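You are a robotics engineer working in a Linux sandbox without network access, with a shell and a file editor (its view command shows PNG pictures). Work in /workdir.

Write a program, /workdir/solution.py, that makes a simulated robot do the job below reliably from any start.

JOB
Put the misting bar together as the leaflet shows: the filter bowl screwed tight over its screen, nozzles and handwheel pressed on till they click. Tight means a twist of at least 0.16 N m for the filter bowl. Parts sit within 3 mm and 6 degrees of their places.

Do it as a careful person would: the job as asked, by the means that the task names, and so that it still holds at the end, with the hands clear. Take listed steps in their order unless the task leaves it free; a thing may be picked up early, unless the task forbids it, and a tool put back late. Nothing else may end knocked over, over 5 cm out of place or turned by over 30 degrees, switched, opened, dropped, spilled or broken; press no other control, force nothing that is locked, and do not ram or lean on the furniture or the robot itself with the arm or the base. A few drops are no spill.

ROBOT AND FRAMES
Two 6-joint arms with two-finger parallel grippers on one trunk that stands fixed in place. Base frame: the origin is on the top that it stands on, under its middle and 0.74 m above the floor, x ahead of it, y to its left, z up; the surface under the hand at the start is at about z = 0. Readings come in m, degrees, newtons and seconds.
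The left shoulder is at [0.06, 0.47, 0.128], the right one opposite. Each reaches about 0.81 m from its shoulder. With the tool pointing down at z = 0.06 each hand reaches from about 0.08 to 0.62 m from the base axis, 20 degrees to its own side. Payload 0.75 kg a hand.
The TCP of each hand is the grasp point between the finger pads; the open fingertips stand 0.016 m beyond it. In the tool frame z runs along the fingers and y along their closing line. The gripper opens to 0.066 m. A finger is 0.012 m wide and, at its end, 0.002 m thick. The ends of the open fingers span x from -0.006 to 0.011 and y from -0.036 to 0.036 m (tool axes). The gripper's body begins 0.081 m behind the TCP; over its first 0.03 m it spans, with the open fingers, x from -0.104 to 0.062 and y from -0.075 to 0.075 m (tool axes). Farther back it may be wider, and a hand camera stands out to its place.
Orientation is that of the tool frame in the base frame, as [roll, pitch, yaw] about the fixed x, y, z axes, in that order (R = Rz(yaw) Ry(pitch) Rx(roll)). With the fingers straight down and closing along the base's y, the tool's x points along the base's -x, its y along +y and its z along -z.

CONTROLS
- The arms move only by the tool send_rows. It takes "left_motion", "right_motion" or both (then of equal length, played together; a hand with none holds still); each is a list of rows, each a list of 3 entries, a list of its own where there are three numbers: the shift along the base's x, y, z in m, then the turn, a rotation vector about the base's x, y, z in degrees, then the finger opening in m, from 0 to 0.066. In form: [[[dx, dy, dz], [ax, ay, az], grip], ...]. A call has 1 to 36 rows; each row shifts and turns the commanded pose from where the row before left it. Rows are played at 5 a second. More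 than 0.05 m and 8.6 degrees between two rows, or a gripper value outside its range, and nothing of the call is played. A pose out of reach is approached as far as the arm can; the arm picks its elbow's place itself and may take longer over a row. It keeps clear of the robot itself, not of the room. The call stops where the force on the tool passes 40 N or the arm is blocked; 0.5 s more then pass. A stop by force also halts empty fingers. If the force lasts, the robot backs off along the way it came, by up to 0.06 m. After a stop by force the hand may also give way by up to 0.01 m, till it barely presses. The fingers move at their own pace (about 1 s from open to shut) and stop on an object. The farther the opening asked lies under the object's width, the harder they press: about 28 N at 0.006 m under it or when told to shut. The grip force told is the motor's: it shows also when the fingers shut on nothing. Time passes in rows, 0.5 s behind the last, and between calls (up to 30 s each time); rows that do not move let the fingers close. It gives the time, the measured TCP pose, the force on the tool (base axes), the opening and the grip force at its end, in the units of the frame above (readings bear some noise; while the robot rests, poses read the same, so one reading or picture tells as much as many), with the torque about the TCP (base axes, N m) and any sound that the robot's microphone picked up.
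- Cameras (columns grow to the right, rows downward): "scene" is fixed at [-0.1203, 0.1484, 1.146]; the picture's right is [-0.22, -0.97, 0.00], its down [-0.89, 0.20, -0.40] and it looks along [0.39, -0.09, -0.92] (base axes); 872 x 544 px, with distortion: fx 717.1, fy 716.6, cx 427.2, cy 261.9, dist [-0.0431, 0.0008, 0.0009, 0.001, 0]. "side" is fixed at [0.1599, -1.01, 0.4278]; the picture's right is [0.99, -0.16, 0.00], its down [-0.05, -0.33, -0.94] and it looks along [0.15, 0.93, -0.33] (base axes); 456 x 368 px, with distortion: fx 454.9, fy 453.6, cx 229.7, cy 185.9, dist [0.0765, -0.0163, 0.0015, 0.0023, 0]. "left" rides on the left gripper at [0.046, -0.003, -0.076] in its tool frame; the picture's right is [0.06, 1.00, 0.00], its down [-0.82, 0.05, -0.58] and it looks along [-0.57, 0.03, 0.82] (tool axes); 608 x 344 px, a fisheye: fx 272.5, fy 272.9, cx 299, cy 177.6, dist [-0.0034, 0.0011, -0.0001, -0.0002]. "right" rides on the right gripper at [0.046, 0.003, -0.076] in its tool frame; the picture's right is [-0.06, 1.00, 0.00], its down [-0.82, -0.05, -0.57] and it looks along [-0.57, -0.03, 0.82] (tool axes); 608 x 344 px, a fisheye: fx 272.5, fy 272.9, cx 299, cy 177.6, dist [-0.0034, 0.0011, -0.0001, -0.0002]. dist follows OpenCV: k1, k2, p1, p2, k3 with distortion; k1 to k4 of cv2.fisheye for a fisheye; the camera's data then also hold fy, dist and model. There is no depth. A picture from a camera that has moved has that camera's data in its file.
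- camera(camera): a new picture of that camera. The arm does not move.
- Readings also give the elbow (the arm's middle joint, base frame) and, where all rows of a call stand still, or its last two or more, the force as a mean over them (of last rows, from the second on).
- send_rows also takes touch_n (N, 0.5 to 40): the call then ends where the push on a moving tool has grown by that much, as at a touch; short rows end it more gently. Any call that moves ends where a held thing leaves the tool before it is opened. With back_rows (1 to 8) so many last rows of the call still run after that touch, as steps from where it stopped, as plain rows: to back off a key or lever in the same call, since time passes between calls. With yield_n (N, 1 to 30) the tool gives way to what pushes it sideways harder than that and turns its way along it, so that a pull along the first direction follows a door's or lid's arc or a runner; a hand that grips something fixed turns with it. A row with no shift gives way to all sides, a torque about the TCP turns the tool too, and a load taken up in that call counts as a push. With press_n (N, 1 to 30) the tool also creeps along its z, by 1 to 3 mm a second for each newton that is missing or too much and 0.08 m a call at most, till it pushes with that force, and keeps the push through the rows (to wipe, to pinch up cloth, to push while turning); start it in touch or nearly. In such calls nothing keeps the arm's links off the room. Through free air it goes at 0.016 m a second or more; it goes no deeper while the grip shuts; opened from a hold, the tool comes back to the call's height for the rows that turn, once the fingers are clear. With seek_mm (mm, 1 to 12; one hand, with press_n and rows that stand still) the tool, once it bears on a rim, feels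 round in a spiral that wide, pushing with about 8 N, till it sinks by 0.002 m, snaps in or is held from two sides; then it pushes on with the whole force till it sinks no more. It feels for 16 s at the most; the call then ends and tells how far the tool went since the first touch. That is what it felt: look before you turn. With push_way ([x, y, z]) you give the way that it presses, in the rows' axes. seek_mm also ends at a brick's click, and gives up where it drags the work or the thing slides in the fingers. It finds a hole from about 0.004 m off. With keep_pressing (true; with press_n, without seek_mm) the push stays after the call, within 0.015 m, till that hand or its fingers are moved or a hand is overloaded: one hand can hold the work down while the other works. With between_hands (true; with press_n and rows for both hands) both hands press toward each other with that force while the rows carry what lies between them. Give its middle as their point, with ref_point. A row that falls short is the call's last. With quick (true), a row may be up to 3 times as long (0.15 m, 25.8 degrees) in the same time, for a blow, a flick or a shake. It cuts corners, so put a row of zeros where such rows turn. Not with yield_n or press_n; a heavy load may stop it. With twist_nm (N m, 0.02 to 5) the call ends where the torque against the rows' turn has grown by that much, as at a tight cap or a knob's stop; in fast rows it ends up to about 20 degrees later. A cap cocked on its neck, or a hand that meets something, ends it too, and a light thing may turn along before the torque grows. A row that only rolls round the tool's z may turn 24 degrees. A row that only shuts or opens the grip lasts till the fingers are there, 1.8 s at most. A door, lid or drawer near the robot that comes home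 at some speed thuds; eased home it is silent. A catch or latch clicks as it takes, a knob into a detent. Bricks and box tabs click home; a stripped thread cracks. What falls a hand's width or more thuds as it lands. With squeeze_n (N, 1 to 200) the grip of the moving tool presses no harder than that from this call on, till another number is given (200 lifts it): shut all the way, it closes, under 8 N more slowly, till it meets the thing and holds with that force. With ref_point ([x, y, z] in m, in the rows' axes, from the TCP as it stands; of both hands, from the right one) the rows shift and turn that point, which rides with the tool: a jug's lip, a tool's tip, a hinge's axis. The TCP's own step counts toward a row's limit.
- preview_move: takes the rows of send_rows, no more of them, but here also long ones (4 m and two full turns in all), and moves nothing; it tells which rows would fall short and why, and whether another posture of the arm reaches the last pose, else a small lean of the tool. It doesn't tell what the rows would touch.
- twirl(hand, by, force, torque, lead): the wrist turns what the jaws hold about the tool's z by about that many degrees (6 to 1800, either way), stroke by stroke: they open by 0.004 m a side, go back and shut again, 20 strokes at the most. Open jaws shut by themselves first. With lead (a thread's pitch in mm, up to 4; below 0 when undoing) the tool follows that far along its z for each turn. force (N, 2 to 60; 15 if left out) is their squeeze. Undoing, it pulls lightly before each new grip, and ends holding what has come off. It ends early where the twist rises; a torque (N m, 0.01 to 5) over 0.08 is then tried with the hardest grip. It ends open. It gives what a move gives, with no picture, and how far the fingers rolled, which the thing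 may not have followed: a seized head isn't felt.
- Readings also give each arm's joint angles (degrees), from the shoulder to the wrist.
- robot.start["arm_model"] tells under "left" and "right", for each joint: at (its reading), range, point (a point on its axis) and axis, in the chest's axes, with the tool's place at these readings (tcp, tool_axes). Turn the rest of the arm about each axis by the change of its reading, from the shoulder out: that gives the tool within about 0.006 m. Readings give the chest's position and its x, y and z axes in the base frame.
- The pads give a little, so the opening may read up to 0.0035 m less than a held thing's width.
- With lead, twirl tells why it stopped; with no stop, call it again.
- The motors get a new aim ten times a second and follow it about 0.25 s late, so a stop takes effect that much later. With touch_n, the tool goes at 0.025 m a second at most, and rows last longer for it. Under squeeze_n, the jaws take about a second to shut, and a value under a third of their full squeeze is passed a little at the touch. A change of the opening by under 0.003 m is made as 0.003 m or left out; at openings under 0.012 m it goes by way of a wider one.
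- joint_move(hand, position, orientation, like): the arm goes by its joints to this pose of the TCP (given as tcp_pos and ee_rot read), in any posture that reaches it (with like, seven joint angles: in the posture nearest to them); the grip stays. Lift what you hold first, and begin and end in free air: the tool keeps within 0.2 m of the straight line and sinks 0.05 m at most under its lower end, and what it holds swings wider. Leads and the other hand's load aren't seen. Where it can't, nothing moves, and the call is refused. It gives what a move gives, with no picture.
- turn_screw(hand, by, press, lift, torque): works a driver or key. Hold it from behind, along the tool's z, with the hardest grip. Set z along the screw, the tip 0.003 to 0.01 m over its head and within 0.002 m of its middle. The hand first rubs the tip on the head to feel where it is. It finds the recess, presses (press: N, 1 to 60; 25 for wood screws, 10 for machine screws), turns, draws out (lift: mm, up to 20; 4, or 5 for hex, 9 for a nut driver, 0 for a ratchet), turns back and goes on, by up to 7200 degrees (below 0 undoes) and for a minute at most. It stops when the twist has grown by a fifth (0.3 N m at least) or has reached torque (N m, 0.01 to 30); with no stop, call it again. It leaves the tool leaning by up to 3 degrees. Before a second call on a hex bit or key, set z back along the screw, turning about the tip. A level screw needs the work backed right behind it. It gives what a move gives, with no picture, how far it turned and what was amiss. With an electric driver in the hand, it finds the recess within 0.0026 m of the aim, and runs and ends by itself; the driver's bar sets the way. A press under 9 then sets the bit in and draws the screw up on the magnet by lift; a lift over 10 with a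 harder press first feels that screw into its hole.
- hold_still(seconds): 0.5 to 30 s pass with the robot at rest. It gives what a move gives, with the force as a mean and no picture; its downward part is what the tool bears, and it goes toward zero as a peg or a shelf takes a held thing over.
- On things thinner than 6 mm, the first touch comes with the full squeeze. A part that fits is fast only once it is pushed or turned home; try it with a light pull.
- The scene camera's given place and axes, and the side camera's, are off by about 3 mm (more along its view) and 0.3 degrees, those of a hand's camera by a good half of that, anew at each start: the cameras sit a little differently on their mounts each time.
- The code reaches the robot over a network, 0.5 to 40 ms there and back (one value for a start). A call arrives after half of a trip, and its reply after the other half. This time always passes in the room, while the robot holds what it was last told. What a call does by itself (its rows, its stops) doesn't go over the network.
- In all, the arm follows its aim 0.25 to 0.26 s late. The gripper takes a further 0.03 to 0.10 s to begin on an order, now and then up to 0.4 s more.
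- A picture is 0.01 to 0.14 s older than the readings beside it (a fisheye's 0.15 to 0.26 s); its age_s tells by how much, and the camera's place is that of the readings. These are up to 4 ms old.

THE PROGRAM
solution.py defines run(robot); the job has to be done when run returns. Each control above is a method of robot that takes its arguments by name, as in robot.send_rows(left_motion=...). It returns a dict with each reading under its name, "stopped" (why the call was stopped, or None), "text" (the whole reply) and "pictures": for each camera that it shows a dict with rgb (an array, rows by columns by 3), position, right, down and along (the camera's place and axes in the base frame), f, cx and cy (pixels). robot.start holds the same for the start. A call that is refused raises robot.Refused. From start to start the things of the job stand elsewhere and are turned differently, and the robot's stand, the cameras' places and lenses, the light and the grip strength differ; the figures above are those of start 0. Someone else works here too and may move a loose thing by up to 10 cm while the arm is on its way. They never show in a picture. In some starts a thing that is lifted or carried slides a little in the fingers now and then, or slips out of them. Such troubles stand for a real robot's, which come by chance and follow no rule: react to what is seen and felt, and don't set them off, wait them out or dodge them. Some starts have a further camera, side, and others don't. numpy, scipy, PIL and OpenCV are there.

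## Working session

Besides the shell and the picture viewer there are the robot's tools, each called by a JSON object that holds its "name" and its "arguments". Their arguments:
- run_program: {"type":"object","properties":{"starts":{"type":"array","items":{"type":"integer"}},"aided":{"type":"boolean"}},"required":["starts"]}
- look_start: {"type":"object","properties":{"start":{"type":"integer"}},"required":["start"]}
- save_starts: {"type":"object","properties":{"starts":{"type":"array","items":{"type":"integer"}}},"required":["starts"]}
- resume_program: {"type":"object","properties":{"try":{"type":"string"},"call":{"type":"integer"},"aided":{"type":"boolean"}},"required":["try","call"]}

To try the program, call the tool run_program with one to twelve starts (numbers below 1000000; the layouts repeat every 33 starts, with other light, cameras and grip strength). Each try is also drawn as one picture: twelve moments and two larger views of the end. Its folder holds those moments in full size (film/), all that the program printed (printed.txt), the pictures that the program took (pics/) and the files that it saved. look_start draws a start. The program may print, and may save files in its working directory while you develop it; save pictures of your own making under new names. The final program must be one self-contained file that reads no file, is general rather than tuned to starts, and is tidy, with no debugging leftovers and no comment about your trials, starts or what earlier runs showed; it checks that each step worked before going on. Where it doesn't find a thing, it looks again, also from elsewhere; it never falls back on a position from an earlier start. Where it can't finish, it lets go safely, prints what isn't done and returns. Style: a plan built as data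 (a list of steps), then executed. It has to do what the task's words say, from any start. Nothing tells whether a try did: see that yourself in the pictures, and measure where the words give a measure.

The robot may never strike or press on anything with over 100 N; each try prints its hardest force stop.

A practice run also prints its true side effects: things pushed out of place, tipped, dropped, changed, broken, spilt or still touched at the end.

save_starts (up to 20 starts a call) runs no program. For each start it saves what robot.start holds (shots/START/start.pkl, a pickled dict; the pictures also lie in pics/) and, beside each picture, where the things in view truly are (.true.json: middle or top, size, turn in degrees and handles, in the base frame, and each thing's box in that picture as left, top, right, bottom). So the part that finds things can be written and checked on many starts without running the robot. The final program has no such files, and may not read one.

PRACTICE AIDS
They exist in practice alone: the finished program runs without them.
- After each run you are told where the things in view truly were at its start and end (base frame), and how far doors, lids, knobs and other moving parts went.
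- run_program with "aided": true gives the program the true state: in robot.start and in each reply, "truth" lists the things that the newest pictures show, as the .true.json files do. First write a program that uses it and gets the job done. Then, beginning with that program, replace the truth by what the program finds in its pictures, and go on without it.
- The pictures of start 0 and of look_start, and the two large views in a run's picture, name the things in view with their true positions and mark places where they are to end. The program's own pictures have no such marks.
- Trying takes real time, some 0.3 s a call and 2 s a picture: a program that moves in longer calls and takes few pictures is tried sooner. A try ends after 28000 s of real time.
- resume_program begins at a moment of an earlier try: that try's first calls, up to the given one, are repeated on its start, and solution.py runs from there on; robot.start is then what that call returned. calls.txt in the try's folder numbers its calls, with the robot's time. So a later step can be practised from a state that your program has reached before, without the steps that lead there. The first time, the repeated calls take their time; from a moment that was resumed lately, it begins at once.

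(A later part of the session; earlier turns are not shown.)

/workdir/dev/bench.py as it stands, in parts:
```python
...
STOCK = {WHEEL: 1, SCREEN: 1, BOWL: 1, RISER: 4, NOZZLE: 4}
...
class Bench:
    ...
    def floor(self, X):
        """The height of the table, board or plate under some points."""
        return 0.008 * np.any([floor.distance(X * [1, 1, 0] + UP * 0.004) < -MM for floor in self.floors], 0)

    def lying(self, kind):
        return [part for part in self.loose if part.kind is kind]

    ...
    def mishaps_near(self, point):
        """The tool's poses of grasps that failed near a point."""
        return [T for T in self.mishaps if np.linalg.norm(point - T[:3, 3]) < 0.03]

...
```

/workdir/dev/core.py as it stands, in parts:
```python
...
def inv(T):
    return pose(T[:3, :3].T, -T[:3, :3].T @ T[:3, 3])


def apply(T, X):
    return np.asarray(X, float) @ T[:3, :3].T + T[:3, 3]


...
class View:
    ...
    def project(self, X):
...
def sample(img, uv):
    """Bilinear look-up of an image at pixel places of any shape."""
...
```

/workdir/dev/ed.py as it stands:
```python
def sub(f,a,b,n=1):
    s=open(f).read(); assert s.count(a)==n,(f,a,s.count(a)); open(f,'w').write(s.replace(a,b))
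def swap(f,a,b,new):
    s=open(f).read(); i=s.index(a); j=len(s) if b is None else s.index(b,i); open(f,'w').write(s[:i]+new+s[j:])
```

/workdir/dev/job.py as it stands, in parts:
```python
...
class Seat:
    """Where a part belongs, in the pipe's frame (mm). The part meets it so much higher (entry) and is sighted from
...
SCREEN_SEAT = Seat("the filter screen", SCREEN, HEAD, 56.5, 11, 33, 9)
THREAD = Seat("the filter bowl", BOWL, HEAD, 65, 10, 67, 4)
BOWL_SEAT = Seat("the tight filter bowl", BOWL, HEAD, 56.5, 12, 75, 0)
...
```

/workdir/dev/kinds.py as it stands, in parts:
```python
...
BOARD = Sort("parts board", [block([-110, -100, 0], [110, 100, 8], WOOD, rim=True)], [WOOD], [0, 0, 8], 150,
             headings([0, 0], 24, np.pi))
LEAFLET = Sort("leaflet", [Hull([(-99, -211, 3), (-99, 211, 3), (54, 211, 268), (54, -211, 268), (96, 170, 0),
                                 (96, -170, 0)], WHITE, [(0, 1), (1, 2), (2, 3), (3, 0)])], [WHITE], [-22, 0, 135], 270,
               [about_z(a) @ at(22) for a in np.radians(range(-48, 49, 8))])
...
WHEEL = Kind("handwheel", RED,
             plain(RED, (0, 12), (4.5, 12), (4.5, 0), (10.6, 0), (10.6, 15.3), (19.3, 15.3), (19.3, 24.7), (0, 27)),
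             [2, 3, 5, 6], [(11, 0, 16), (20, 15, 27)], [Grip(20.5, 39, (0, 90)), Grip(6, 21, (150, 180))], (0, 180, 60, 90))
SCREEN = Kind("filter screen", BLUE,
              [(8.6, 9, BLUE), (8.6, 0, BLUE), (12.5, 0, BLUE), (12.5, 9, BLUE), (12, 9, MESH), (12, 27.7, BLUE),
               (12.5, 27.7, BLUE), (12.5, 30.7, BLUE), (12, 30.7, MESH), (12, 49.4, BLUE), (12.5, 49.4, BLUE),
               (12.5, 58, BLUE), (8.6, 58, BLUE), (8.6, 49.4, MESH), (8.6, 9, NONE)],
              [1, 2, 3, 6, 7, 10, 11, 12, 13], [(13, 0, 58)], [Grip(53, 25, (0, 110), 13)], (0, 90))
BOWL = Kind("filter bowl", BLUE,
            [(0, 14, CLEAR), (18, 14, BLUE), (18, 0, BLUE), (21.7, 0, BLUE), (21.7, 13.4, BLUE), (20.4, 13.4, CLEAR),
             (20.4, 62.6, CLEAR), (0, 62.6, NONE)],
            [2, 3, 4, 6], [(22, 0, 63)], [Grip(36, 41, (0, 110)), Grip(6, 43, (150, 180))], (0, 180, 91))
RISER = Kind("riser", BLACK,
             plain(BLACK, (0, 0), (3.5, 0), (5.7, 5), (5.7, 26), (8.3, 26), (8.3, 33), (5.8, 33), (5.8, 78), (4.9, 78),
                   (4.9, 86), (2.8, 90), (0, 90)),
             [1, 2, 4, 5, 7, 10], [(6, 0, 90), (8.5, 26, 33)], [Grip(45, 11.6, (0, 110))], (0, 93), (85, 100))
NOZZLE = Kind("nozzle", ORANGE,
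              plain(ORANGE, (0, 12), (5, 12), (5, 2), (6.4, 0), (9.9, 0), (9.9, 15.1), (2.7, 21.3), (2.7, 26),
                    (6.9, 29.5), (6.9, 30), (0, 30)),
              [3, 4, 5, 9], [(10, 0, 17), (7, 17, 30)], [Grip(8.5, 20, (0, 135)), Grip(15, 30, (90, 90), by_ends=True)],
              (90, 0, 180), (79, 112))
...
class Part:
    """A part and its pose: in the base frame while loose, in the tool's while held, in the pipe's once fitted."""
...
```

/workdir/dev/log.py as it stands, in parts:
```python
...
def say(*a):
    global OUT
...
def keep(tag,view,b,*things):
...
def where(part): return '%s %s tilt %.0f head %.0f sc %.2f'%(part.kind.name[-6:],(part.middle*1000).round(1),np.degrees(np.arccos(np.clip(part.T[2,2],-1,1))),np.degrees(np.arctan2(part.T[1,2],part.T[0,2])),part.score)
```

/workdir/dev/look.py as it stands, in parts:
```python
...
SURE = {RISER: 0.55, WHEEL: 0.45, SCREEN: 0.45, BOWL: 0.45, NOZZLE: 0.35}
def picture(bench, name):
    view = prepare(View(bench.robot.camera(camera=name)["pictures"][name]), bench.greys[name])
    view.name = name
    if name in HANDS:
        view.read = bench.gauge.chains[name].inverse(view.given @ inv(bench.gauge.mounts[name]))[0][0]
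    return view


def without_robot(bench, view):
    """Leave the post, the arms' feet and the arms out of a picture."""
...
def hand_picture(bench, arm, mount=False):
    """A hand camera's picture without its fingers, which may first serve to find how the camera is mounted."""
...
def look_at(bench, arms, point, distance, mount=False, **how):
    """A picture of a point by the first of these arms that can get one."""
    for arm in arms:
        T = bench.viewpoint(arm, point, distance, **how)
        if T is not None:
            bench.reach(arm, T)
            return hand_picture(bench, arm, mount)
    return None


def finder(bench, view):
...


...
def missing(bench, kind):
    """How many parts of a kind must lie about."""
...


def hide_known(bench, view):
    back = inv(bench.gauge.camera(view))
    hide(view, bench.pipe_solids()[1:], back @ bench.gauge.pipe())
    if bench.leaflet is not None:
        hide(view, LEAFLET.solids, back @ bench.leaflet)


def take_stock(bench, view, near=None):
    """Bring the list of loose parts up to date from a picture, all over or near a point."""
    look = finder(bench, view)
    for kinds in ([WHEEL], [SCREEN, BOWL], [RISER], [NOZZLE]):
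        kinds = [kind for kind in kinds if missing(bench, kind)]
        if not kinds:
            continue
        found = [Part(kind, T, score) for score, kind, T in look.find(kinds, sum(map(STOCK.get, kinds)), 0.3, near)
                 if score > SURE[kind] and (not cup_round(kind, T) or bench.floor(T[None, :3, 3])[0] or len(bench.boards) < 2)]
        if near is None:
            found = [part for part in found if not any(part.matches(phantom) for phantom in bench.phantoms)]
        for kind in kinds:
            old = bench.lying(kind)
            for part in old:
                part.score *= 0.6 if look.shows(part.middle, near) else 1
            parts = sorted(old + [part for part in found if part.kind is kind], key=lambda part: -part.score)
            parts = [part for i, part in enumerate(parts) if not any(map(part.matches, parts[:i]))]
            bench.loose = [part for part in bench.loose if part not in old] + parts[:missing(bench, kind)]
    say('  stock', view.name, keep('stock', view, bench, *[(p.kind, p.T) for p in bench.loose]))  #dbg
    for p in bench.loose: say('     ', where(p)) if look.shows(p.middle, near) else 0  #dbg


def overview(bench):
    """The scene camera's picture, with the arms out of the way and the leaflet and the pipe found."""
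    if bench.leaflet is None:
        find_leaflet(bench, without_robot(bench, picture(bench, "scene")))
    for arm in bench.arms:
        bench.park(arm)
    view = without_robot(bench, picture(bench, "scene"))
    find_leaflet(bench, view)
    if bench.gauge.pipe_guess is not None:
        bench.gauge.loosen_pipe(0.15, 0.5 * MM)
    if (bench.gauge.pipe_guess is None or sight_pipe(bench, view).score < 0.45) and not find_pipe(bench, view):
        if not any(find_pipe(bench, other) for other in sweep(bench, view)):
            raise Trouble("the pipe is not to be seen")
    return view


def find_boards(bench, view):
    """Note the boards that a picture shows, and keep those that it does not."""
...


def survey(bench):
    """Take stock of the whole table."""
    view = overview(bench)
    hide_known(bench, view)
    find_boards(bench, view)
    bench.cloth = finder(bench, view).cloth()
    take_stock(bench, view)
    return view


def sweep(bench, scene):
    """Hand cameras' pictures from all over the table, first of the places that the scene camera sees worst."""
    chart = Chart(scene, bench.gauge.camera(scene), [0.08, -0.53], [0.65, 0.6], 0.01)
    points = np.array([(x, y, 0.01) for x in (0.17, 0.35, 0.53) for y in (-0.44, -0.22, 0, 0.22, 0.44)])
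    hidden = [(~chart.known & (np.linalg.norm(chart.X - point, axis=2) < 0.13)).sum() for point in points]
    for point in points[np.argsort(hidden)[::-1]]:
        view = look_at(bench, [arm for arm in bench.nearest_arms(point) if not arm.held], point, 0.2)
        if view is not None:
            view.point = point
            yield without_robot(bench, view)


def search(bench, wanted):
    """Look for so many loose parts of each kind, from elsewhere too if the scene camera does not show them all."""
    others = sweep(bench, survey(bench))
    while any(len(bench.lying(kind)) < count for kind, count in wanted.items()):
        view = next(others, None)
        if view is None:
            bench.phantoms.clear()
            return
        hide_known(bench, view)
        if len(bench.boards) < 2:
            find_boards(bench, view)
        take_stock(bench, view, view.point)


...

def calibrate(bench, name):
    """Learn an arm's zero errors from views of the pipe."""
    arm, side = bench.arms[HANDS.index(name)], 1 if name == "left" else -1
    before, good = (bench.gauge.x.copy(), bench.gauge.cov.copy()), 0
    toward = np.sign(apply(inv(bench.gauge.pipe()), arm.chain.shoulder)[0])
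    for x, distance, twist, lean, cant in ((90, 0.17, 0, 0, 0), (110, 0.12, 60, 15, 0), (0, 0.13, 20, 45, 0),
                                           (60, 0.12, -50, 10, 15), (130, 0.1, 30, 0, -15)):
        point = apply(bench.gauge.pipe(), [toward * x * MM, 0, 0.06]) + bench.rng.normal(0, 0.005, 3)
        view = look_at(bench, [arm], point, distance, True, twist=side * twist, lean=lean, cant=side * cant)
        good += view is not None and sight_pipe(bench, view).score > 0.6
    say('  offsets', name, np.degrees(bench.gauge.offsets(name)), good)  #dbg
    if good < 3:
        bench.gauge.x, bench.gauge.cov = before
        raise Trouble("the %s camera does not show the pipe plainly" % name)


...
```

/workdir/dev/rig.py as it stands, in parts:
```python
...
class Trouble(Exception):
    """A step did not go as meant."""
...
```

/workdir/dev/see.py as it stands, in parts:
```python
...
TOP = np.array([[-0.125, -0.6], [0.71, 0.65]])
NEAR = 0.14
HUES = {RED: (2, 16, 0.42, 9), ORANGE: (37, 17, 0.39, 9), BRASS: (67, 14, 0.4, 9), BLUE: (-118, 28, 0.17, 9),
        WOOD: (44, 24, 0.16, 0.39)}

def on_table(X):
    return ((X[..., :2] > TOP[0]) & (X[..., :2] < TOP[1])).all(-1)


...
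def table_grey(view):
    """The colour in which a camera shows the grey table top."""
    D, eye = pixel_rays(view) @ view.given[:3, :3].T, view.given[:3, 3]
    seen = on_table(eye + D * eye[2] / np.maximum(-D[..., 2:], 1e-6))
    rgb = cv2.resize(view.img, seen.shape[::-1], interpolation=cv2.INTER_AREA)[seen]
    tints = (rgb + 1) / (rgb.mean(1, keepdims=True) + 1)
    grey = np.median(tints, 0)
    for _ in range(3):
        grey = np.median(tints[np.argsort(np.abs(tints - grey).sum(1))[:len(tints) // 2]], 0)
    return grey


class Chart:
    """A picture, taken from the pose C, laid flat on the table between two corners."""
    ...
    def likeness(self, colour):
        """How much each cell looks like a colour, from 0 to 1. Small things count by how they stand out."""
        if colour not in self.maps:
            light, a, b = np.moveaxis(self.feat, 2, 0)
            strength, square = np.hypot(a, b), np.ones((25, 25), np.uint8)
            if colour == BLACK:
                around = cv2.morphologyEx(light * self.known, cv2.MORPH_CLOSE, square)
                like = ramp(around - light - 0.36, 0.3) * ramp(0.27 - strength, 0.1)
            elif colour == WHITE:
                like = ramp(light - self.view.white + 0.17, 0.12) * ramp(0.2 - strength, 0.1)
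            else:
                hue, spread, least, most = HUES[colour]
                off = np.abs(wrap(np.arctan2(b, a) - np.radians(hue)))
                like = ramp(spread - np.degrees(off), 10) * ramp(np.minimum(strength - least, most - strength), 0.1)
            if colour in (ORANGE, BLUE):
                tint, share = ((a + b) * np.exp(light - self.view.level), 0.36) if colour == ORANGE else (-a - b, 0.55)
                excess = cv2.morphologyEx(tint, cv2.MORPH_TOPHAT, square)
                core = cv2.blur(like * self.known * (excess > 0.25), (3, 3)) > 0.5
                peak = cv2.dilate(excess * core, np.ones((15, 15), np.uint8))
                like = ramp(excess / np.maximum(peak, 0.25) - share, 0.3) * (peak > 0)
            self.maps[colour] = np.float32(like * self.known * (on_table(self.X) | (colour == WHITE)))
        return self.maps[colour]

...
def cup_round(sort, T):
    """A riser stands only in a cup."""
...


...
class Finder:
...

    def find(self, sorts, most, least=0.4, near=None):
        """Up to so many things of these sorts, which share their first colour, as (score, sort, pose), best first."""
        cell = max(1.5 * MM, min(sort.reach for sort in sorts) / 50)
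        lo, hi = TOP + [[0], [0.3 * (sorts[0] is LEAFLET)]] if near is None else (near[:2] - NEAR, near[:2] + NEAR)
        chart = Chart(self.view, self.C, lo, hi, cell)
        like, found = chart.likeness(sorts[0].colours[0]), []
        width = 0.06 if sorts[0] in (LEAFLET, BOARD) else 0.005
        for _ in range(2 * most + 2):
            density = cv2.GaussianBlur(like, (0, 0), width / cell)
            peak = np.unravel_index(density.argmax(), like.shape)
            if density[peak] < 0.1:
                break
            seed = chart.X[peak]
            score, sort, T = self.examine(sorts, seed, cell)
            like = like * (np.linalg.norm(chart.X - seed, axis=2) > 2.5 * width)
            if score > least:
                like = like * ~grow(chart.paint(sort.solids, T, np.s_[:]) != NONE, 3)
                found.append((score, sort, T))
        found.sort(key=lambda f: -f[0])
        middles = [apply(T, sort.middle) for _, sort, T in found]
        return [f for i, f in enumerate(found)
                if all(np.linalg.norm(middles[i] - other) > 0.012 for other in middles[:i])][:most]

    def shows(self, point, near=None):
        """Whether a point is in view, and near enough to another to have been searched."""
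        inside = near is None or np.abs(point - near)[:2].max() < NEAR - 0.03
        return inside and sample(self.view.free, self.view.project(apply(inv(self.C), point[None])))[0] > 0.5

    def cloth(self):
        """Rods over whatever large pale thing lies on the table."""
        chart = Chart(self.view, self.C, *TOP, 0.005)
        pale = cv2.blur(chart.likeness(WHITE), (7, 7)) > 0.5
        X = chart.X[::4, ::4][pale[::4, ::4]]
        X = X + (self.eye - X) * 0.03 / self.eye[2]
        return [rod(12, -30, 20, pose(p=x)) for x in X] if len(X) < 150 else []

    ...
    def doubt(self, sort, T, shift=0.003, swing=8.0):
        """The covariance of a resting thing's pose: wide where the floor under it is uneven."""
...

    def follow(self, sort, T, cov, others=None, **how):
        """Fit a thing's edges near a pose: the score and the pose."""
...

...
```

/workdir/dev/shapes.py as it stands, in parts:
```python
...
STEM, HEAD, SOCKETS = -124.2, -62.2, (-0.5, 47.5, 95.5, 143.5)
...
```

View /workdir/dev/a.png

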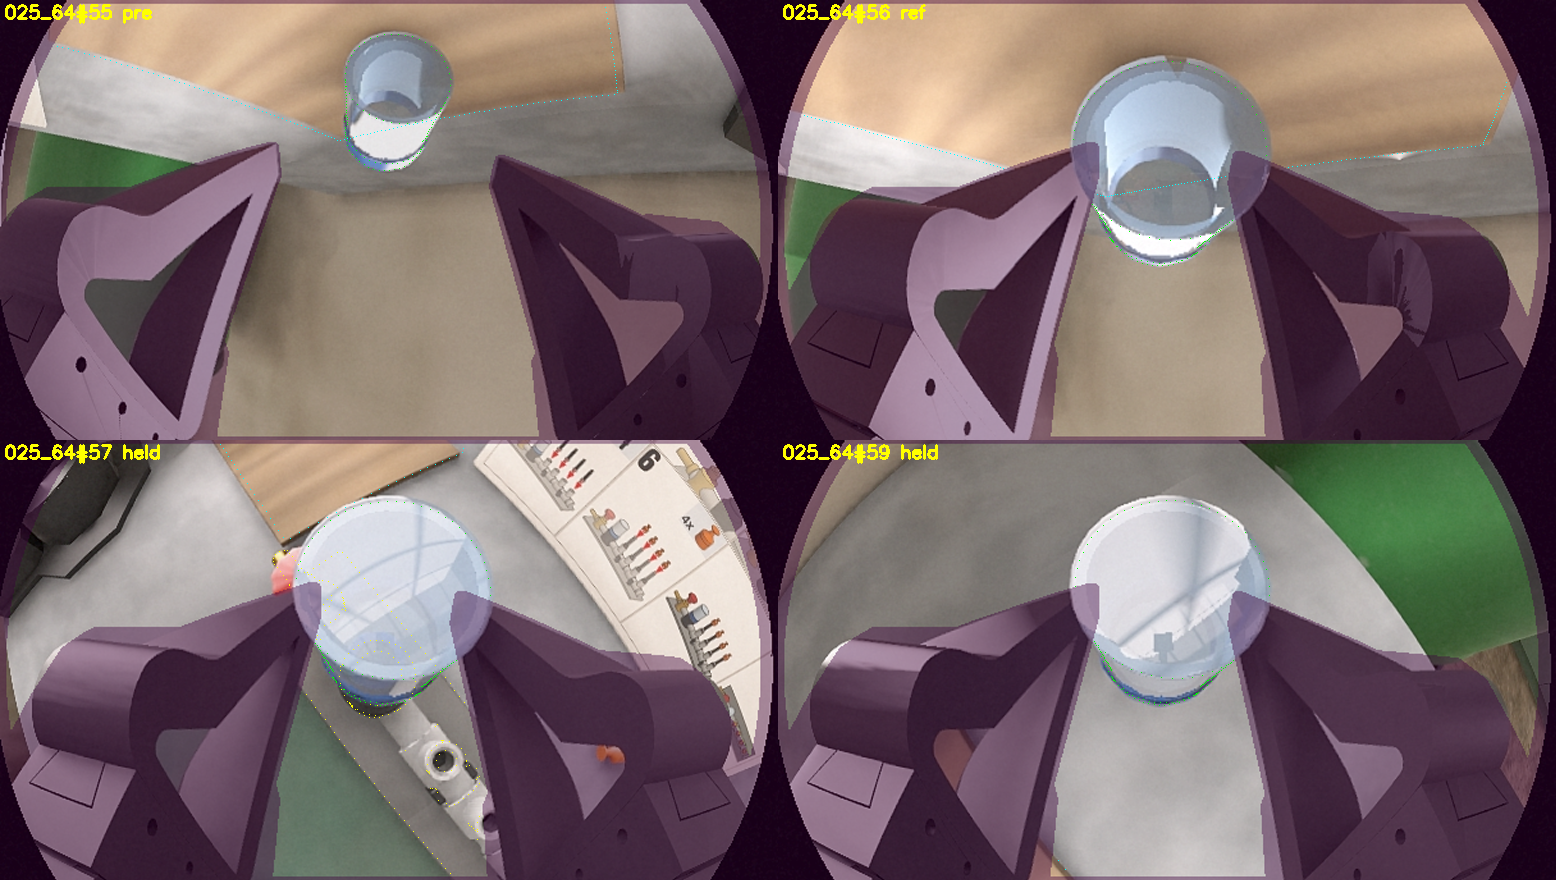

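```bash
cd /workdir/dev && cp see.py look.py job.py old/ && cat > e.py <<'E'
from ed import *
sub('see.py','NEAR = 0.14\n','')
sub('see.py','''def on_table(X):
    return ((X[..., :2] > TOP[0]) & (X[..., :2] < TOP[1])).all(-1)
''','''def within(area, X, margin=0.0):
    """Whether points lie over the rectangle between two corners."""
    return ((X[..., :2] > area[0] + margin) & (X[..., :2] < area[1] - margin)).all(-1)
''')
sub('see.py','seen = on_table(eye','seen = within(TOP, eye')
sub('see.py','(on_table(self.X) |','(within(TOP, self.X) |')
sub('see.py','def find(self, sorts, most, least=0.4, near=None):','def find(self, sorts, most, least):')
sub('see.py','''        lo, hi = TOP + [[0], [0.3 * (sorts[0] is LEAFLET)]] if near is None else (near[:2] - NEAR, near[:2] + NEAR)
        chart = Chart(self.view, self.C, lo, hi, cell)
''','''        chart = Chart(self.view, self.C, *(self.view.area + [[0], [0.3 * (sorts[0] is LEAFLET)]]), cell)
''')
sub('see.py','''            if score > least:
''','''            if score > least and within(TOP, apply(T, sort.middle), 0.08 * (sort is BOARD)):
''')
swap('see.py','    def shows(self','    def cloth','''    def shows(self, point):
        """Whether a point is in view and in the area that the picture is searched in."""
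        uv = self.view.project(apply(inv(self.C), point[None]))
        return within(self.view.area, point, 0.03) and sample(self.view.free, uv)[0] > 0.5

''')
sub('look.py','    view.name = name\n','    view.name, view.area = name, TOP\n')
sub('look.py','''            return hand_picture(bench, arm, mount)
''','''            view = hand_picture(bench, arm, mount)
            view.area = point[:2] + np.array([[-1], [1]]) * (distance + 0.04)
            return view
''')
swap('look.py','def take_stock','def overview','''def take_stock(bench, view, found=()):
    """Bring the list of loose parts up to date from a picture. One that it should show and does not counts for less."""
    hide_known(bench, view)
    if view.name == "scene" or len(bench.boards) < 2:
        find_boards(bench, view)
    look, found = finder(bench, view), list(found)
    for kinds in ([WHEEL], [SCREEN, BOWL], [RISER], [NOZZLE]):
        kinds = [kind for kind in kinds if missing(bench, kind)]
        if kinds:
            found += [Part(kind, T, score) for score, kind, T in look.find(kinds, sum(map(STOCK.get, kinds)), 0.3)
                      if score > SURE[kind] and (not cup_round(kind, T) or bench.floor(T[None, :3, 3])[0] or len(bench.boards) < 2)]
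    if view.name == "scene":
        found = [part for part in found if not any(map(part.matches, bench.phantoms))]
    for part in bench.loose:
        part.score *= 0.6 if look.shows(part.middle) else 1
    parts, bench.loose = sorted(bench.loose + found, key=lambda part: -part.score), []
    for part in parts:
        if part.score > 0.15 and len(bench.lying(part.kind)) < missing(bench, part.kind) and not any(map(part.matches, bench.loose)):
            bench.loose.append(part)
    say('  stock', view.name, keep('stock', view, bench, *[(p.kind, p.T) for p in bench.loose]))  #dbg
    for p in bench.loose: say('     ', where(p)) if look.shows(p.middle) else 0  #dbg


''')
sub('look.py','''    hide_known(bench, view)
    find_boards(bench, view)
    bench.cloth = finder(bench, view).cloth()
    take_stock(bench, view)
''','''    take_stock(bench, view)
    bench.cloth = finder(bench, view).cloth()
''')
sub('look.py','''    """Hand cameras' pictures from all over the table, first of the places that the scene camera sees worst."""''',
'''    """Pictures from all over the table, first of the places that the scene camera sees worst: at each a hand
    camera's, and the scene camera's with the arm moved there."""''')
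sub('look.py','''            view.point = point
            yield without_robot(bench, view)
''','''            yield without_robot(bench, view)
            yield without_robot(bench, picture(bench, "scene"))
''')
swap('look.py','    while any(len(bench.lying(kind)) < count','def calibrate','''    while any(sum(part.score > SURE[kind] + 0.08 for part in bench.lying(kind)) < count for kind, count in wanted.items()):
        view = next(others, None)
        if view is None:
            bench.phantoms.clear()
            return
        take_stock(bench, view)


def look_closely(bench, arm, part):
    """Look down on a loose part and its neighbours; the part of its kind that is now nearest to where it was."""
    point, failures = part.middle, len(bench.mishaps_near(part.middle))
    view = look_at(bench, [arm, arm.other], point, 0.085 + 0.6 * part.kind.length, twist=(0, 50, -50)[failures % 3],
                   lean=35 * ((part.kind is not NOZZLE) != (failures % 2)))
    if view is None:
        return part
    look = finder(bench, without_robot(bench, view))
    score, T = look.follow(part.kind, part.T, look.doubt(part.kind, part.T))
    say('    standing', score, T[2, 2])  #dbg
    standing = [Part(part.kind, T, score + 0.08)] if score > 0.6 and T[2, 2] > 0.9 else []
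    for i, T in enumerate(bench.boards):
        if np.linalg.norm(T[:3, 3] - point) < 0.2:
            score, T = look.follow(BOARD, T, look.doubt(BOARD, T, 0.0015, 2))
            bench.boards[i] = T if score > 0.6 else bench.boards[i]
    bench.loose.remove(part)
    known = list(bench.loose)
    take_stock(bench, view, standing)
    nearby = [new for new in bench.lying(part.kind) if new not in known]
    if not any(map(part.matches, nearby)):
        bench.phantoms.append(part)
    if not nearby:
        raise Trouble("the %s is not where it was" % part.kind.name)
    return min(nearby, key=lambda new: np.linalg.norm(new.middle - point))


''')
sub('job.py','THREAD = Seat("the filter bowl", BOWL, HEAD, 65, 10, 67, 4)','THREAD = Seat("the filter bowl", BOWL, HEAD, 65, 10, 67, 4, give=5)')
E
python3 e.py && grep -n "on_table\|\.point\b\|NEAR" see.py look.py job.py grasp.py bench.py; sed -i 's/v.name=d\[.name.\]; v.free/v.name=d["name"]; v.area=TOP; v.free/' show.py; cat t_see.py
```

```text
from sh import *
ims=[]
for s in map(int,sys.argv[1].split(',')) if sys.argv[1]!='all' else range(33):
    v,C,tr=load(s); t0=time.time(); F=Finder(v,C); out=[]; ts=[]
    def T_(): ts.append(time.time()-t0-sum(ts))
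    lf=F.find([LEAFLET],1); T_()
    for _,_,T in lf: cover(v,apply(inv(C)@T,LEAFLET.solids[0].corners))
    pp=F.find([PIPES],1); T_(); bs=F.find([BOARD],2); T_()
    for _,_,T in pp: cover(v,apply(inv(C)@T,block([-182,-24,9],[180,24,70],0).corners))
    fl=[Prism([-110,-100,-99],[110,100,99],T) for _,_,T in bs]
    F.floor=lambda X:np.max([np.zeros(len(X))]+[(p.distance(X)<0)*.008 for p in fl],0); v.slopes.clear()
    out=lf+pp+bs
    for sorts,n in (([WHEEL],1),([SCREEN,BOWL],2),([RISER],4),([NOZZLE],4)): out+=F.find(sorts,n); T_()
    txt=[]
    for sc,k,T in out:
        m=apply(T,k.middle) if isinstance(k,Kind) else T[:3,3]; c=[t for t in tr if k.name in t['name']]
        if not c: txt.append('%s %.2f'%(k.name[-4:],sc)); continue
        t=min(c,key=lambda t:np.linalg.norm(m[:2]-t['centre'][:2])); e=np.linalg.norm(m[:2]-t['centre'][:2])*1000
        tilt=np.degrees(np.arccos(np.clip(T[2,2],-1,1)))-t['tilt']
        if isinstance(k,Kind): yaw=np.degrees(wrap(np.arctan2(T[1,2],T[0,2])-np.radians(t['yaw']))) if 30<t['tilt']<150 else 0
        else: yaw=np.degrees(wrap(np.arctan2(T[1,0],T[0,0])-np.radians(t['yaw']+90*(k is LEAFLET)))); yaw=(yaw+90)%180-90 if k is BOARD else yaw
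        yaw*=k is not NOZZLE; txt.append('%s %.2f'%(k.name[-4:],sc)+(' E%d'%e if e>19 else '')+(' T%d'%tilt if abs(tilt)>8 else '')+(' Y%d'%yaw if abs(yaw)>3 and not isinstance(k,Kind) or abs(yaw)>10 else ''))
    print(s,len(out),'|'.join(t for t in txt if len(t)>9 or float(t[5:9])<.62),np.round(ts,1) if len(sys.argv)>2 else '',flush=True)
    v=prepare(View(shot(s)[0]['pictures']['scene']))
    for sc,k,T in out:
        if k is NOZZLE or k is WHEEL or isinstance(k,Kind) and sc<.62:
            im=zoom(v,inv(C)@T,k.solids,k.middle,36,36,3).copy(); cv2.putText(im,'%d %.2f'%(s,sc),(2,12),0,.45,(0,255,255),1); ims.append(im)
sheet(ims,14)
```

```bash
cd /workdir/dev && ls && wc -l core.py track.py shapes.py kin.py world.py rig.py kinds.py see.py marks.py bench.py look.py grasp.py job.py && cat b.sh mk.sh
```

```text
Gpipe.pkl
Gpipe2.pkl
T0.pkl
a.png
aid.py
b.png
b.sh
base.py
bench.py
c.png
core.py
crops.py
d.png
dbg.py
drop.py
e.py
e1.py
e2.py
e3.py
e4.py
e5.py
e6.py
ed.py
fing0.py
fing1.py
fr.py
geo0.py
grasp.py
held.pkl
items.pkl
job.py
kin.py
kin0.py
kinds.py
left.png
log.py
look.py
m0.py
marks.py
mk.sh
o0.txt
o1.txt
off.py
old
out.txt
p0.txt
p1.txt
parts1.py
pipe1.py
pipe2.py
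q.py
r.txt
r22.txt
r4_022.pkl
r4_024.pkl
rig.py
right.png
see.py
sh.py
shapes.py
show.py
t3.py
t_bowl.py
t_c.py
t_held0.py
t_held1.py
t_lay.py
t_leaf.py
t_like.py
t_marks.py
t_marks2.py
t_noz.py
t_own.py
t_pinch.py
t_pinch2.py
t_plan.py
t_plan2.py
t_post.py
t_pre.py
t_ref.py
t_ref2.py
t_ref3.py
t_ref4.py
t_see.py
t_side.py
t_v.py
t_wall.py
t_wall2.py
tools.py
track.py
tri.sh
truths.txt
w0.pkl
w1.pkl
w2.pkl
w3.pkl
w600.txt
w645.txt
world.py
wrap.py
   220 core.py
   161 track.py
    46 shapes.py
    84 kin.py
    97 world.py
   220 rig.py
    97 kinds.py
   224 see.py
    72 marks.py
   164 bench.py
   269 look.py
   150 grasp.py
   516 job.py
  2320 total
#!/bin/bash
cd /workdir/dev && ./mk.sh core log track shapes kin world rig kinds see marks bench look grasp job ${1:-wrap}
#!/bin/bash
# usage: mk.sh mod1 mod2 ... -> solution.py
cd /workdir/dev
python3 - "$@" <<'PY'
import sys,re
out=[]
for m in sys.argv[1:]:
    s=open(m+'.py').read()
    s=re.sub(r'^from \w+ import \*\n','',s,flags=re.M)
    out.append(s.strip('\n')+'\n')
open('/workdir/solution.py','w').write('\n\n'.join(out))
PY
python3 -m py_compile /workdir/solution.py
```

```bash
cd /workdir/dev && cat look.py && cat off.py
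```

```text
from bench import *

ROBOT_POST = [Lathe(plain(BLACK, (0, 0), (64, 0), (64, 30), (0, 30))),
              Lathe(plain(BLACK, (0, 0), (32, 0), (32, 600), (75, 620), (75, 830), (0, 830)), pose(turn([0, -0.245, 0])))]
ARM_FOOT = plain(BLACK, (0, 0), (108, 0), (108, 16), (70, 16), (70, 165), (0, 165))
SURE = {RISER: 0.55, WHEEL: 0.45, SCREEN: 0.45, BOWL: 0.45, NOZZLE: 0.35}


def picture(bench, name):
    view = prepare(View(bench.robot.camera(camera=name)["pictures"][name]), bench.greys[name])
    view.name, view.area = name, TOP
    if name in HANDS:
        view.read = bench.gauge.chains[name].inverse(view.given @ inv(bench.gauge.mounts[name]))[0][0]
    return view


def without_robot(bench, view):
    """Leave the post, the arms' feet and the arms out of a picture."""
    solids, balls = list(ROBOT_POST), []
    for arm in bench.arms:
        foot = pose(p=arm.chain.shoulder * [1, 1, 0])
        solids += [Lathe(ARM_FOOT, foot), block([-175, -58, 0], [0, 58, 78], BLACK, frame=foot)]
        if arm.name != view.name:
            balls.append(arm_balls(arm.chain, arm.q, bench.load(arm))[0])
    hide(view, solids, inv(bench.gauge.camera(view)), np.vstack(balls))
    return view


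def hand_picture(bench, arm, mount=False):
    """A hand camera's picture without its fingers, which may first serve to find how the camera is mounted."""
    view = picture(bench, arm.name)
    if mount:
        bench.gauge.sight(view, fingers(arm.opening), lambda x: inv(bench.gauge.mount(arm.name, x)),
                          doubt_about([0, 0, 0], 0.15, 0.4 * MM), 0.4, up=-UP)
    hide_fingers(view, fingers(arm.opening, inv(bench.gauge.mount(arm.name))))
    return view


def look_at(bench, arms, point, distance, mount=False, **how):
    """A picture of a point by the first of these arms that can get one."""
    for arm in arms:
        T = bench.viewpoint(arm, point, distance, **how)
        if T is not None:
            bench.reach(arm, T)
            view = hand_picture(bench, arm, mount)
            view.area = point[:2] + np.array([[-1], [1]]) * (distance + 0.04)
            return view
    return None


def finder(bench, view):
    return Finder(view, bench.gauge.camera(view), bench.floor)


def sight_pipe(bench, view, least=0.45):
    """Learn from the pipe's edges in a picture, if they are about where they are expected."""
    gauge = bench.gauge
    eye = apply(inv(gauge.pipe()), gauge.camera(view)[:3, 3])
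    T0 = inv(gauge.camera(view)) @ gauge.pipe()  #dbg
    fit = gauge.sight(view, bench.pipe_solids(), lambda x: inv(gauge.camera(view, x)) @ gauge.pipe(x),
                      doubt_about(eye, 0.08, 0.3 * MM), least)
    say('    pipe', view.name, fit.score, fit.count, mm(gap(T0, fit.T)), keep('pipe', view, bench))  #dbg
    return fit


def check_pipe(bench, view):
    """Follow the pipe from close by; only if that explains the picture clearly better has it shifted."""
    gauge = bench.gauge
    gauge.loosen_pipe(0.15, 0.5 * MM)
    still = sight_pipe(bench, view, 0.33)
    if still.score < 0.45 and still.count >= 30:
        cov, least = gauge.cov.copy(), max(0.4, still.score + 0.12)
        gauge.loosen_pipe(2, 6 * MM)
        if sight_pipe(bench, view, least).score < least:
            gauge.cov = cov
            if still.score < 0.25:
                raise Trouble("the pipe is not where it was")


def find_pipe(bench, view):
    """Find the pipe anywhere in a picture."""
    colours = [BRASS, BLACK] + sorted({part.kind.colours[0] for part in bench.fitted.values()} & {RED, ORANGE})
    sort = Sort("misting pipe", bench.pipe_solids(), colours, [STEM, 0, 40], 300, headings([STEM, 0], 45))
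    for _, _, T in finder(bench, view).find([sort], 1, 0.5):
        bench.gauge.loosen_pipe(2, 0.01, about_upright(T))
        return sight_pipe(bench, view).score >= 0.45
    return False


def about_upright(T):
    return shifted(about_z(np.arctan2(T[1, 0], T[0, 0])), T[:3, 3] * [1, 1, 0])


def find_leaflet(bench, view):
    for _, _, T in finder(bench, view).find([LEAFLET], 1, 0.6):
        bench.leaflet = T


def missing(bench, kind):
    """How many parts of a kind must lie about."""
    return STOCK[kind] - sum(part.kind is kind for part in [*bench.fitted.values(), *(arm.held for arm in bench.arms)] if part)


def hide_known(bench, view):
    back = inv(bench.gauge.camera(view))
    hide(view, bench.pipe_solids()[1:], back @ bench.gauge.pipe())
    if bench.leaflet is not None:
        hide(view, LEAFLET.solids, back @ bench.leaflet)


def take_stock(bench, view, found=()):
    """Bring the list of loose parts up to date from a picture. One that it should show and does not counts for less."""
    hide_known(bench, view)
    if view.name == "scene" or len(bench.boards) < 2:
        find_boards(bench, view)
    look, found = finder(bench, view), list(found)
    for kinds in ([WHEEL], [SCREEN, BOWL], [RISER], [NOZZLE]):
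        kinds = [kind for kind in kinds if missing(bench, kind)]
        if kinds:
            found += [Part(kind, T, score) for score, kind, T in look.find(kinds, sum(map(STOCK.get, kinds)), 0.3)
                      if score > SURE[kind] and (not cup_round(kind, T) or bench.floor(T[None, :3, 3])[0] or len(bench.boards) < 2)]
    if view.name == "scene":
        found = [part for part in found if not any(map(part.matches, bench.phantoms))]
    for part in bench.loose:
        part.score *= 0.6 if look.shows(part.middle) else 1
    parts, bench.loose = sorted(bench.loose + found, key=lambda part: -part.score), []
    for part in parts:
        if part.score > 0.15 and len(bench.lying(part.kind)) < missing(bench, part.kind) and not any(map(part.matches, bench.loose)):
            bench.loose.append(part)
    say('  stock', view.name, keep('stock', view, bench, *[(p.kind, p.T) for p in bench.loose]))  #dbg
    for p in bench.loose: say('     ', where(p)) if look.shows(p.middle) else 0  #dbg


def overview(bench):
    """The scene camera's picture, with the arms out of the way and the leaflet and the pipe found."""
    if bench.leaflet is None:
        find_leaflet(bench, without_robot(bench, picture(bench, "scene")))
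    for arm in bench.arms:
        bench.park(arm)
    view = without_robot(bench, picture(bench, "scene"))
    find_leaflet(bench, view)
    if bench.gauge.pipe_guess is not None:
        bench.gauge.loosen_pipe(0.15, 0.5 * MM)
    if (bench.gauge.pipe_guess is None or sight_pipe(bench, view).score < 0.45) and not find_pipe(bench, view):
        if not any(find_pipe(bench, other) for other in sweep(bench, view)):
            raise Trouble("the pipe is not to be seen")
    return view


def find_boards(bench, view):
    """Note the boards that a picture shows, and keep those that it does not."""
    found = [T for _, _, T in finder(bench, view).find([BOARD], 2, 0.55)]
    others = [T for T in bench.boards if all(np.linalg.norm((T - new)[:3, 3]) > 0.15 for new in found)]
    bench.boards = (found + others)[:2]


def survey(bench):
    """Take stock of the whole table."""
    view = overview(bench)
    take_stock(bench, view)
    bench.cloth = finder(bench, view).cloth()
    return view


def sweep(bench, scene):
    """Pictures from all over the table, first of the places that the scene camera sees worst: at each a hand
    camera's, and the scene camera's with the arm moved there."""
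    chart = Chart(scene, bench.gauge.camera(scene), [0.08, -0.53], [0.65, 0.6], 0.01)
    points = np.array([(x, y, 0.01) for x in (0.17, 0.35, 0.53) for y in (-0.44, -0.22, 0, 0.22, 0.44)])
    hidden = [(~chart.known & (np.linalg.norm(chart.X - point, axis=2) < 0.13)).sum() for point in points]
    for point in points[np.argsort(hidden)[::-1]]:
        view = look_at(bench, [arm for arm in bench.nearest_arms(point) if not arm.held], point, 0.2)
        if view is not None:
            yield without_robot(bench, view)
            yield without_robot(bench, picture(bench, "scene"))


def search(bench, wanted):
    """Look for so many loose parts of each kind, from elsewhere too if the scene camera does not show them all."""
    others = sweep(bench, survey(bench))
    while any(sum(part.score > SURE[kind] + 0.08 for part in bench.lying(kind)) < count for kind, count in wanted.items()):
        view = next(others, None)
        if view is None:
            bench.phantoms.clear()
            return
        take_stock(bench, view)


def look_closely(bench, arm, part):
    """Look down on a loose part and its neighbours; the part of its kind that is now nearest to where it was."""
    point, failures = part.middle, len(bench.mishaps_near(part.middle))
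    view = look_at(bench, [arm, arm.other], point, 0.085 + 0.6 * part.kind.length, twist=(0, 50, -50)[failures % 3],
                   lean=35 * ((part.kind is not NOZZLE) != (failures % 2)))
    if view is None:
        return part
    look = finder(bench, without_robot(bench, view))
    score, T = look.follow(part.kind, part.T, look.doubt(part.kind, part.T))
    say('    standing', score, T[2, 2])  #dbg
    standing = [Part(part.kind, T, score + 0.08)] if score > 0.6 and T[2, 2] > 0.9 else []
    for i, T in enumerate(bench.boards):
        if np.linalg.norm(T[:3, 3] - point) < 0.2:
            score, T = look.follow(BOARD, T, look.doubt(BOARD, T, 0.0015, 2))
            bench.boards[i] = T if score > 0.6 else bench.boards[i]
    bench.loose.remove(part)
    known = list(bench.loose)
    take_stock(bench, view, standing)
    nearby = [new for new in bench.lying(part.kind) if new not in known]
    if not any(map(part.matches, nearby)):
        bench.phantoms.append(part)
    if not nearby:
        raise Trouble("the %s is not where it was" % part.kind.name)
    return min(nearby, key=lambda new: np.linalg.norm(new.middle - point))


def calibrate(bench, name):
    """Learn an arm's zero errors from views of the pipe."""
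    arm, side = bench.arms[HANDS.index(name)], 1 if name == "left" else -1
    before, good = (bench.gauge.x.copy(), bench.gauge.cov.copy()), 0
    toward = np.sign(apply(inv(bench.gauge.pipe()), arm.chain.shoulder)[0])
    for x, distance, twist, lean, cant in ((90, 0.17, 0, 0, 0), (110, 0.12, 60, 15, 0), (0, 0.13, 20, 45, 0),
                                           (60, 0.12, -50, 10, 15), (130, 0.1, 30, 0, -15)):
        point = apply(bench.gauge.pipe(), [toward * x * MM, 0, 0.06]) + bench.rng.normal(0, 0.005, 3)
        view = look_at(bench, [arm], point, distance, True, twist=side * twist, lean=lean, cant=side * cant)
        good += view is not None and sight_pipe(bench, view).score > 0.6
    say('  offsets', name, np.degrees(bench.gauge.offsets(name)), good)  #dbg
    if good < 3:
        bench.gauge.x, bench.gauge.cov = before
        raise Trouble("the %s camera does not show the pipe plainly" % name)


def mark_held(bench, arm):
    """Refine the pose of a part that has just been grasped, more boldly if the grasp was jostled, and note how it
    shows. Whether it was seen."""
    part, view, mount = arm.held, hand_picture(bench, arm), bench.gauge.mount(arm.name)
    seen, back, bold = inv(mount) @ part.T, inv(part.T), 1 + (np.linalg.norm(arm.miss(PAD)) > 3 * MM)
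    how = dict(up=(arm.tool @ part.T)[2, :3], others=fingers(arm.opening, back))
    cov = doubt_about(apply(back, PAD), [0.5, 1.5 * bold, 1], np.array([0.7 * bold, 0.3, 0.7 * bold]) * MM, back[:3, :3])
    fit = refine(view, part.kind.solids, seen, seen, cov, (3 * bold, 2 * bold, 2, 2), **how)
    shown = fit.score > 0.18
    if not shown:
        fit = locate(view, part.kind.solids, seen, 16 * cov / bold ** 2, **how)
    if fit.score > 0.45:
        part.T = mount @ fit.T
    say('    ref', shown, fit.score, mm(gap(pose(p=PAD), mount @ fit.T @ back @ pose(p=PAD))), keep('ref', view, bench, (part.kind, arm.tool @ part.T)))  #dbg
    part.marks = Marks(view, mount, part.kind, part.T)
    return shown or fit.score > 0.45


def sight_held(bench, arm, view):
    """Follow the held part if it has slid between the pads, and leave it out of the picture. Whether it was seen."""
    part = arm.held
    T = part.marks.follow(view)
    moved = 'LOST' if T is None else 'SLID' if np.abs(T - part.T).max() > 1e-6 else ''  #dbg
    if T is not None:
        part.T = T
    say('    held', *getattr(part.marks, 'told', ()), moved, keep('held', view, bench, (part.kind, arm.tool @ part.T)))  #dbg
    hide(view, part.kind.solids, inv(bench.gauge.mount(arm.name)) @ part.T)
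    return T is not None


def sight_seat(bench, view, seat, high):
    """How well a picture shows the seat's part there, about so much too high, and the part's pose from its seat."""
    pipe, kept = bench.gauge.pipe(), [part for other, part in bench.fitted.items() if other is not seat]
    cov = doubt_about([0, 0, 0], [1, 1, 0.01], np.array([0.5 * MM, 0.5 * MM, seat.entry / 4]))
    solids = PIPE + [solid for part in kept if part.kind is not SCREEN for solid in part.kind.solids_at(part.T)]
    others = [Moved(solid, inv(seat.T)) for solid in solids]
    score, T = finder(bench, view).follow(seat.kind, pipe @ seat.T @ at(z=high / MM), cov, others)
    say('    seat', seat.name, score, mm(gap(pipe @ seat.T, T)), keep('seat', view, bench, (seat.kind, T)))  #dbg
    return score, inv(pipe @ seat.T) @ T
from job import *
import job, log, json, glob, sys
def shot(s):
    st=pickle.load(open(f'/workdir/shots/{s}/start.pkl','rb'))
    tr=json.load(open(glob.glob(f'/workdir/shots/{s}/pics/*scene.true.json')[0]))
    return st,(tr if isinstance(tr,list) else tr['things'])
class Fake:
    class Refused(Exception): pass
    def __init__(s,st): s.start=st
    def camera(s,camera): return s.start
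def bench_of(s):
    st,tr=shot(s); b=Bench(Fake(st)); park=b.park; b.park=lambda a:None
    survey(b); return b,tr
def slant_of(G): return np.degrees(np.arctan2(-G[2,0],-G[2,2]))
```

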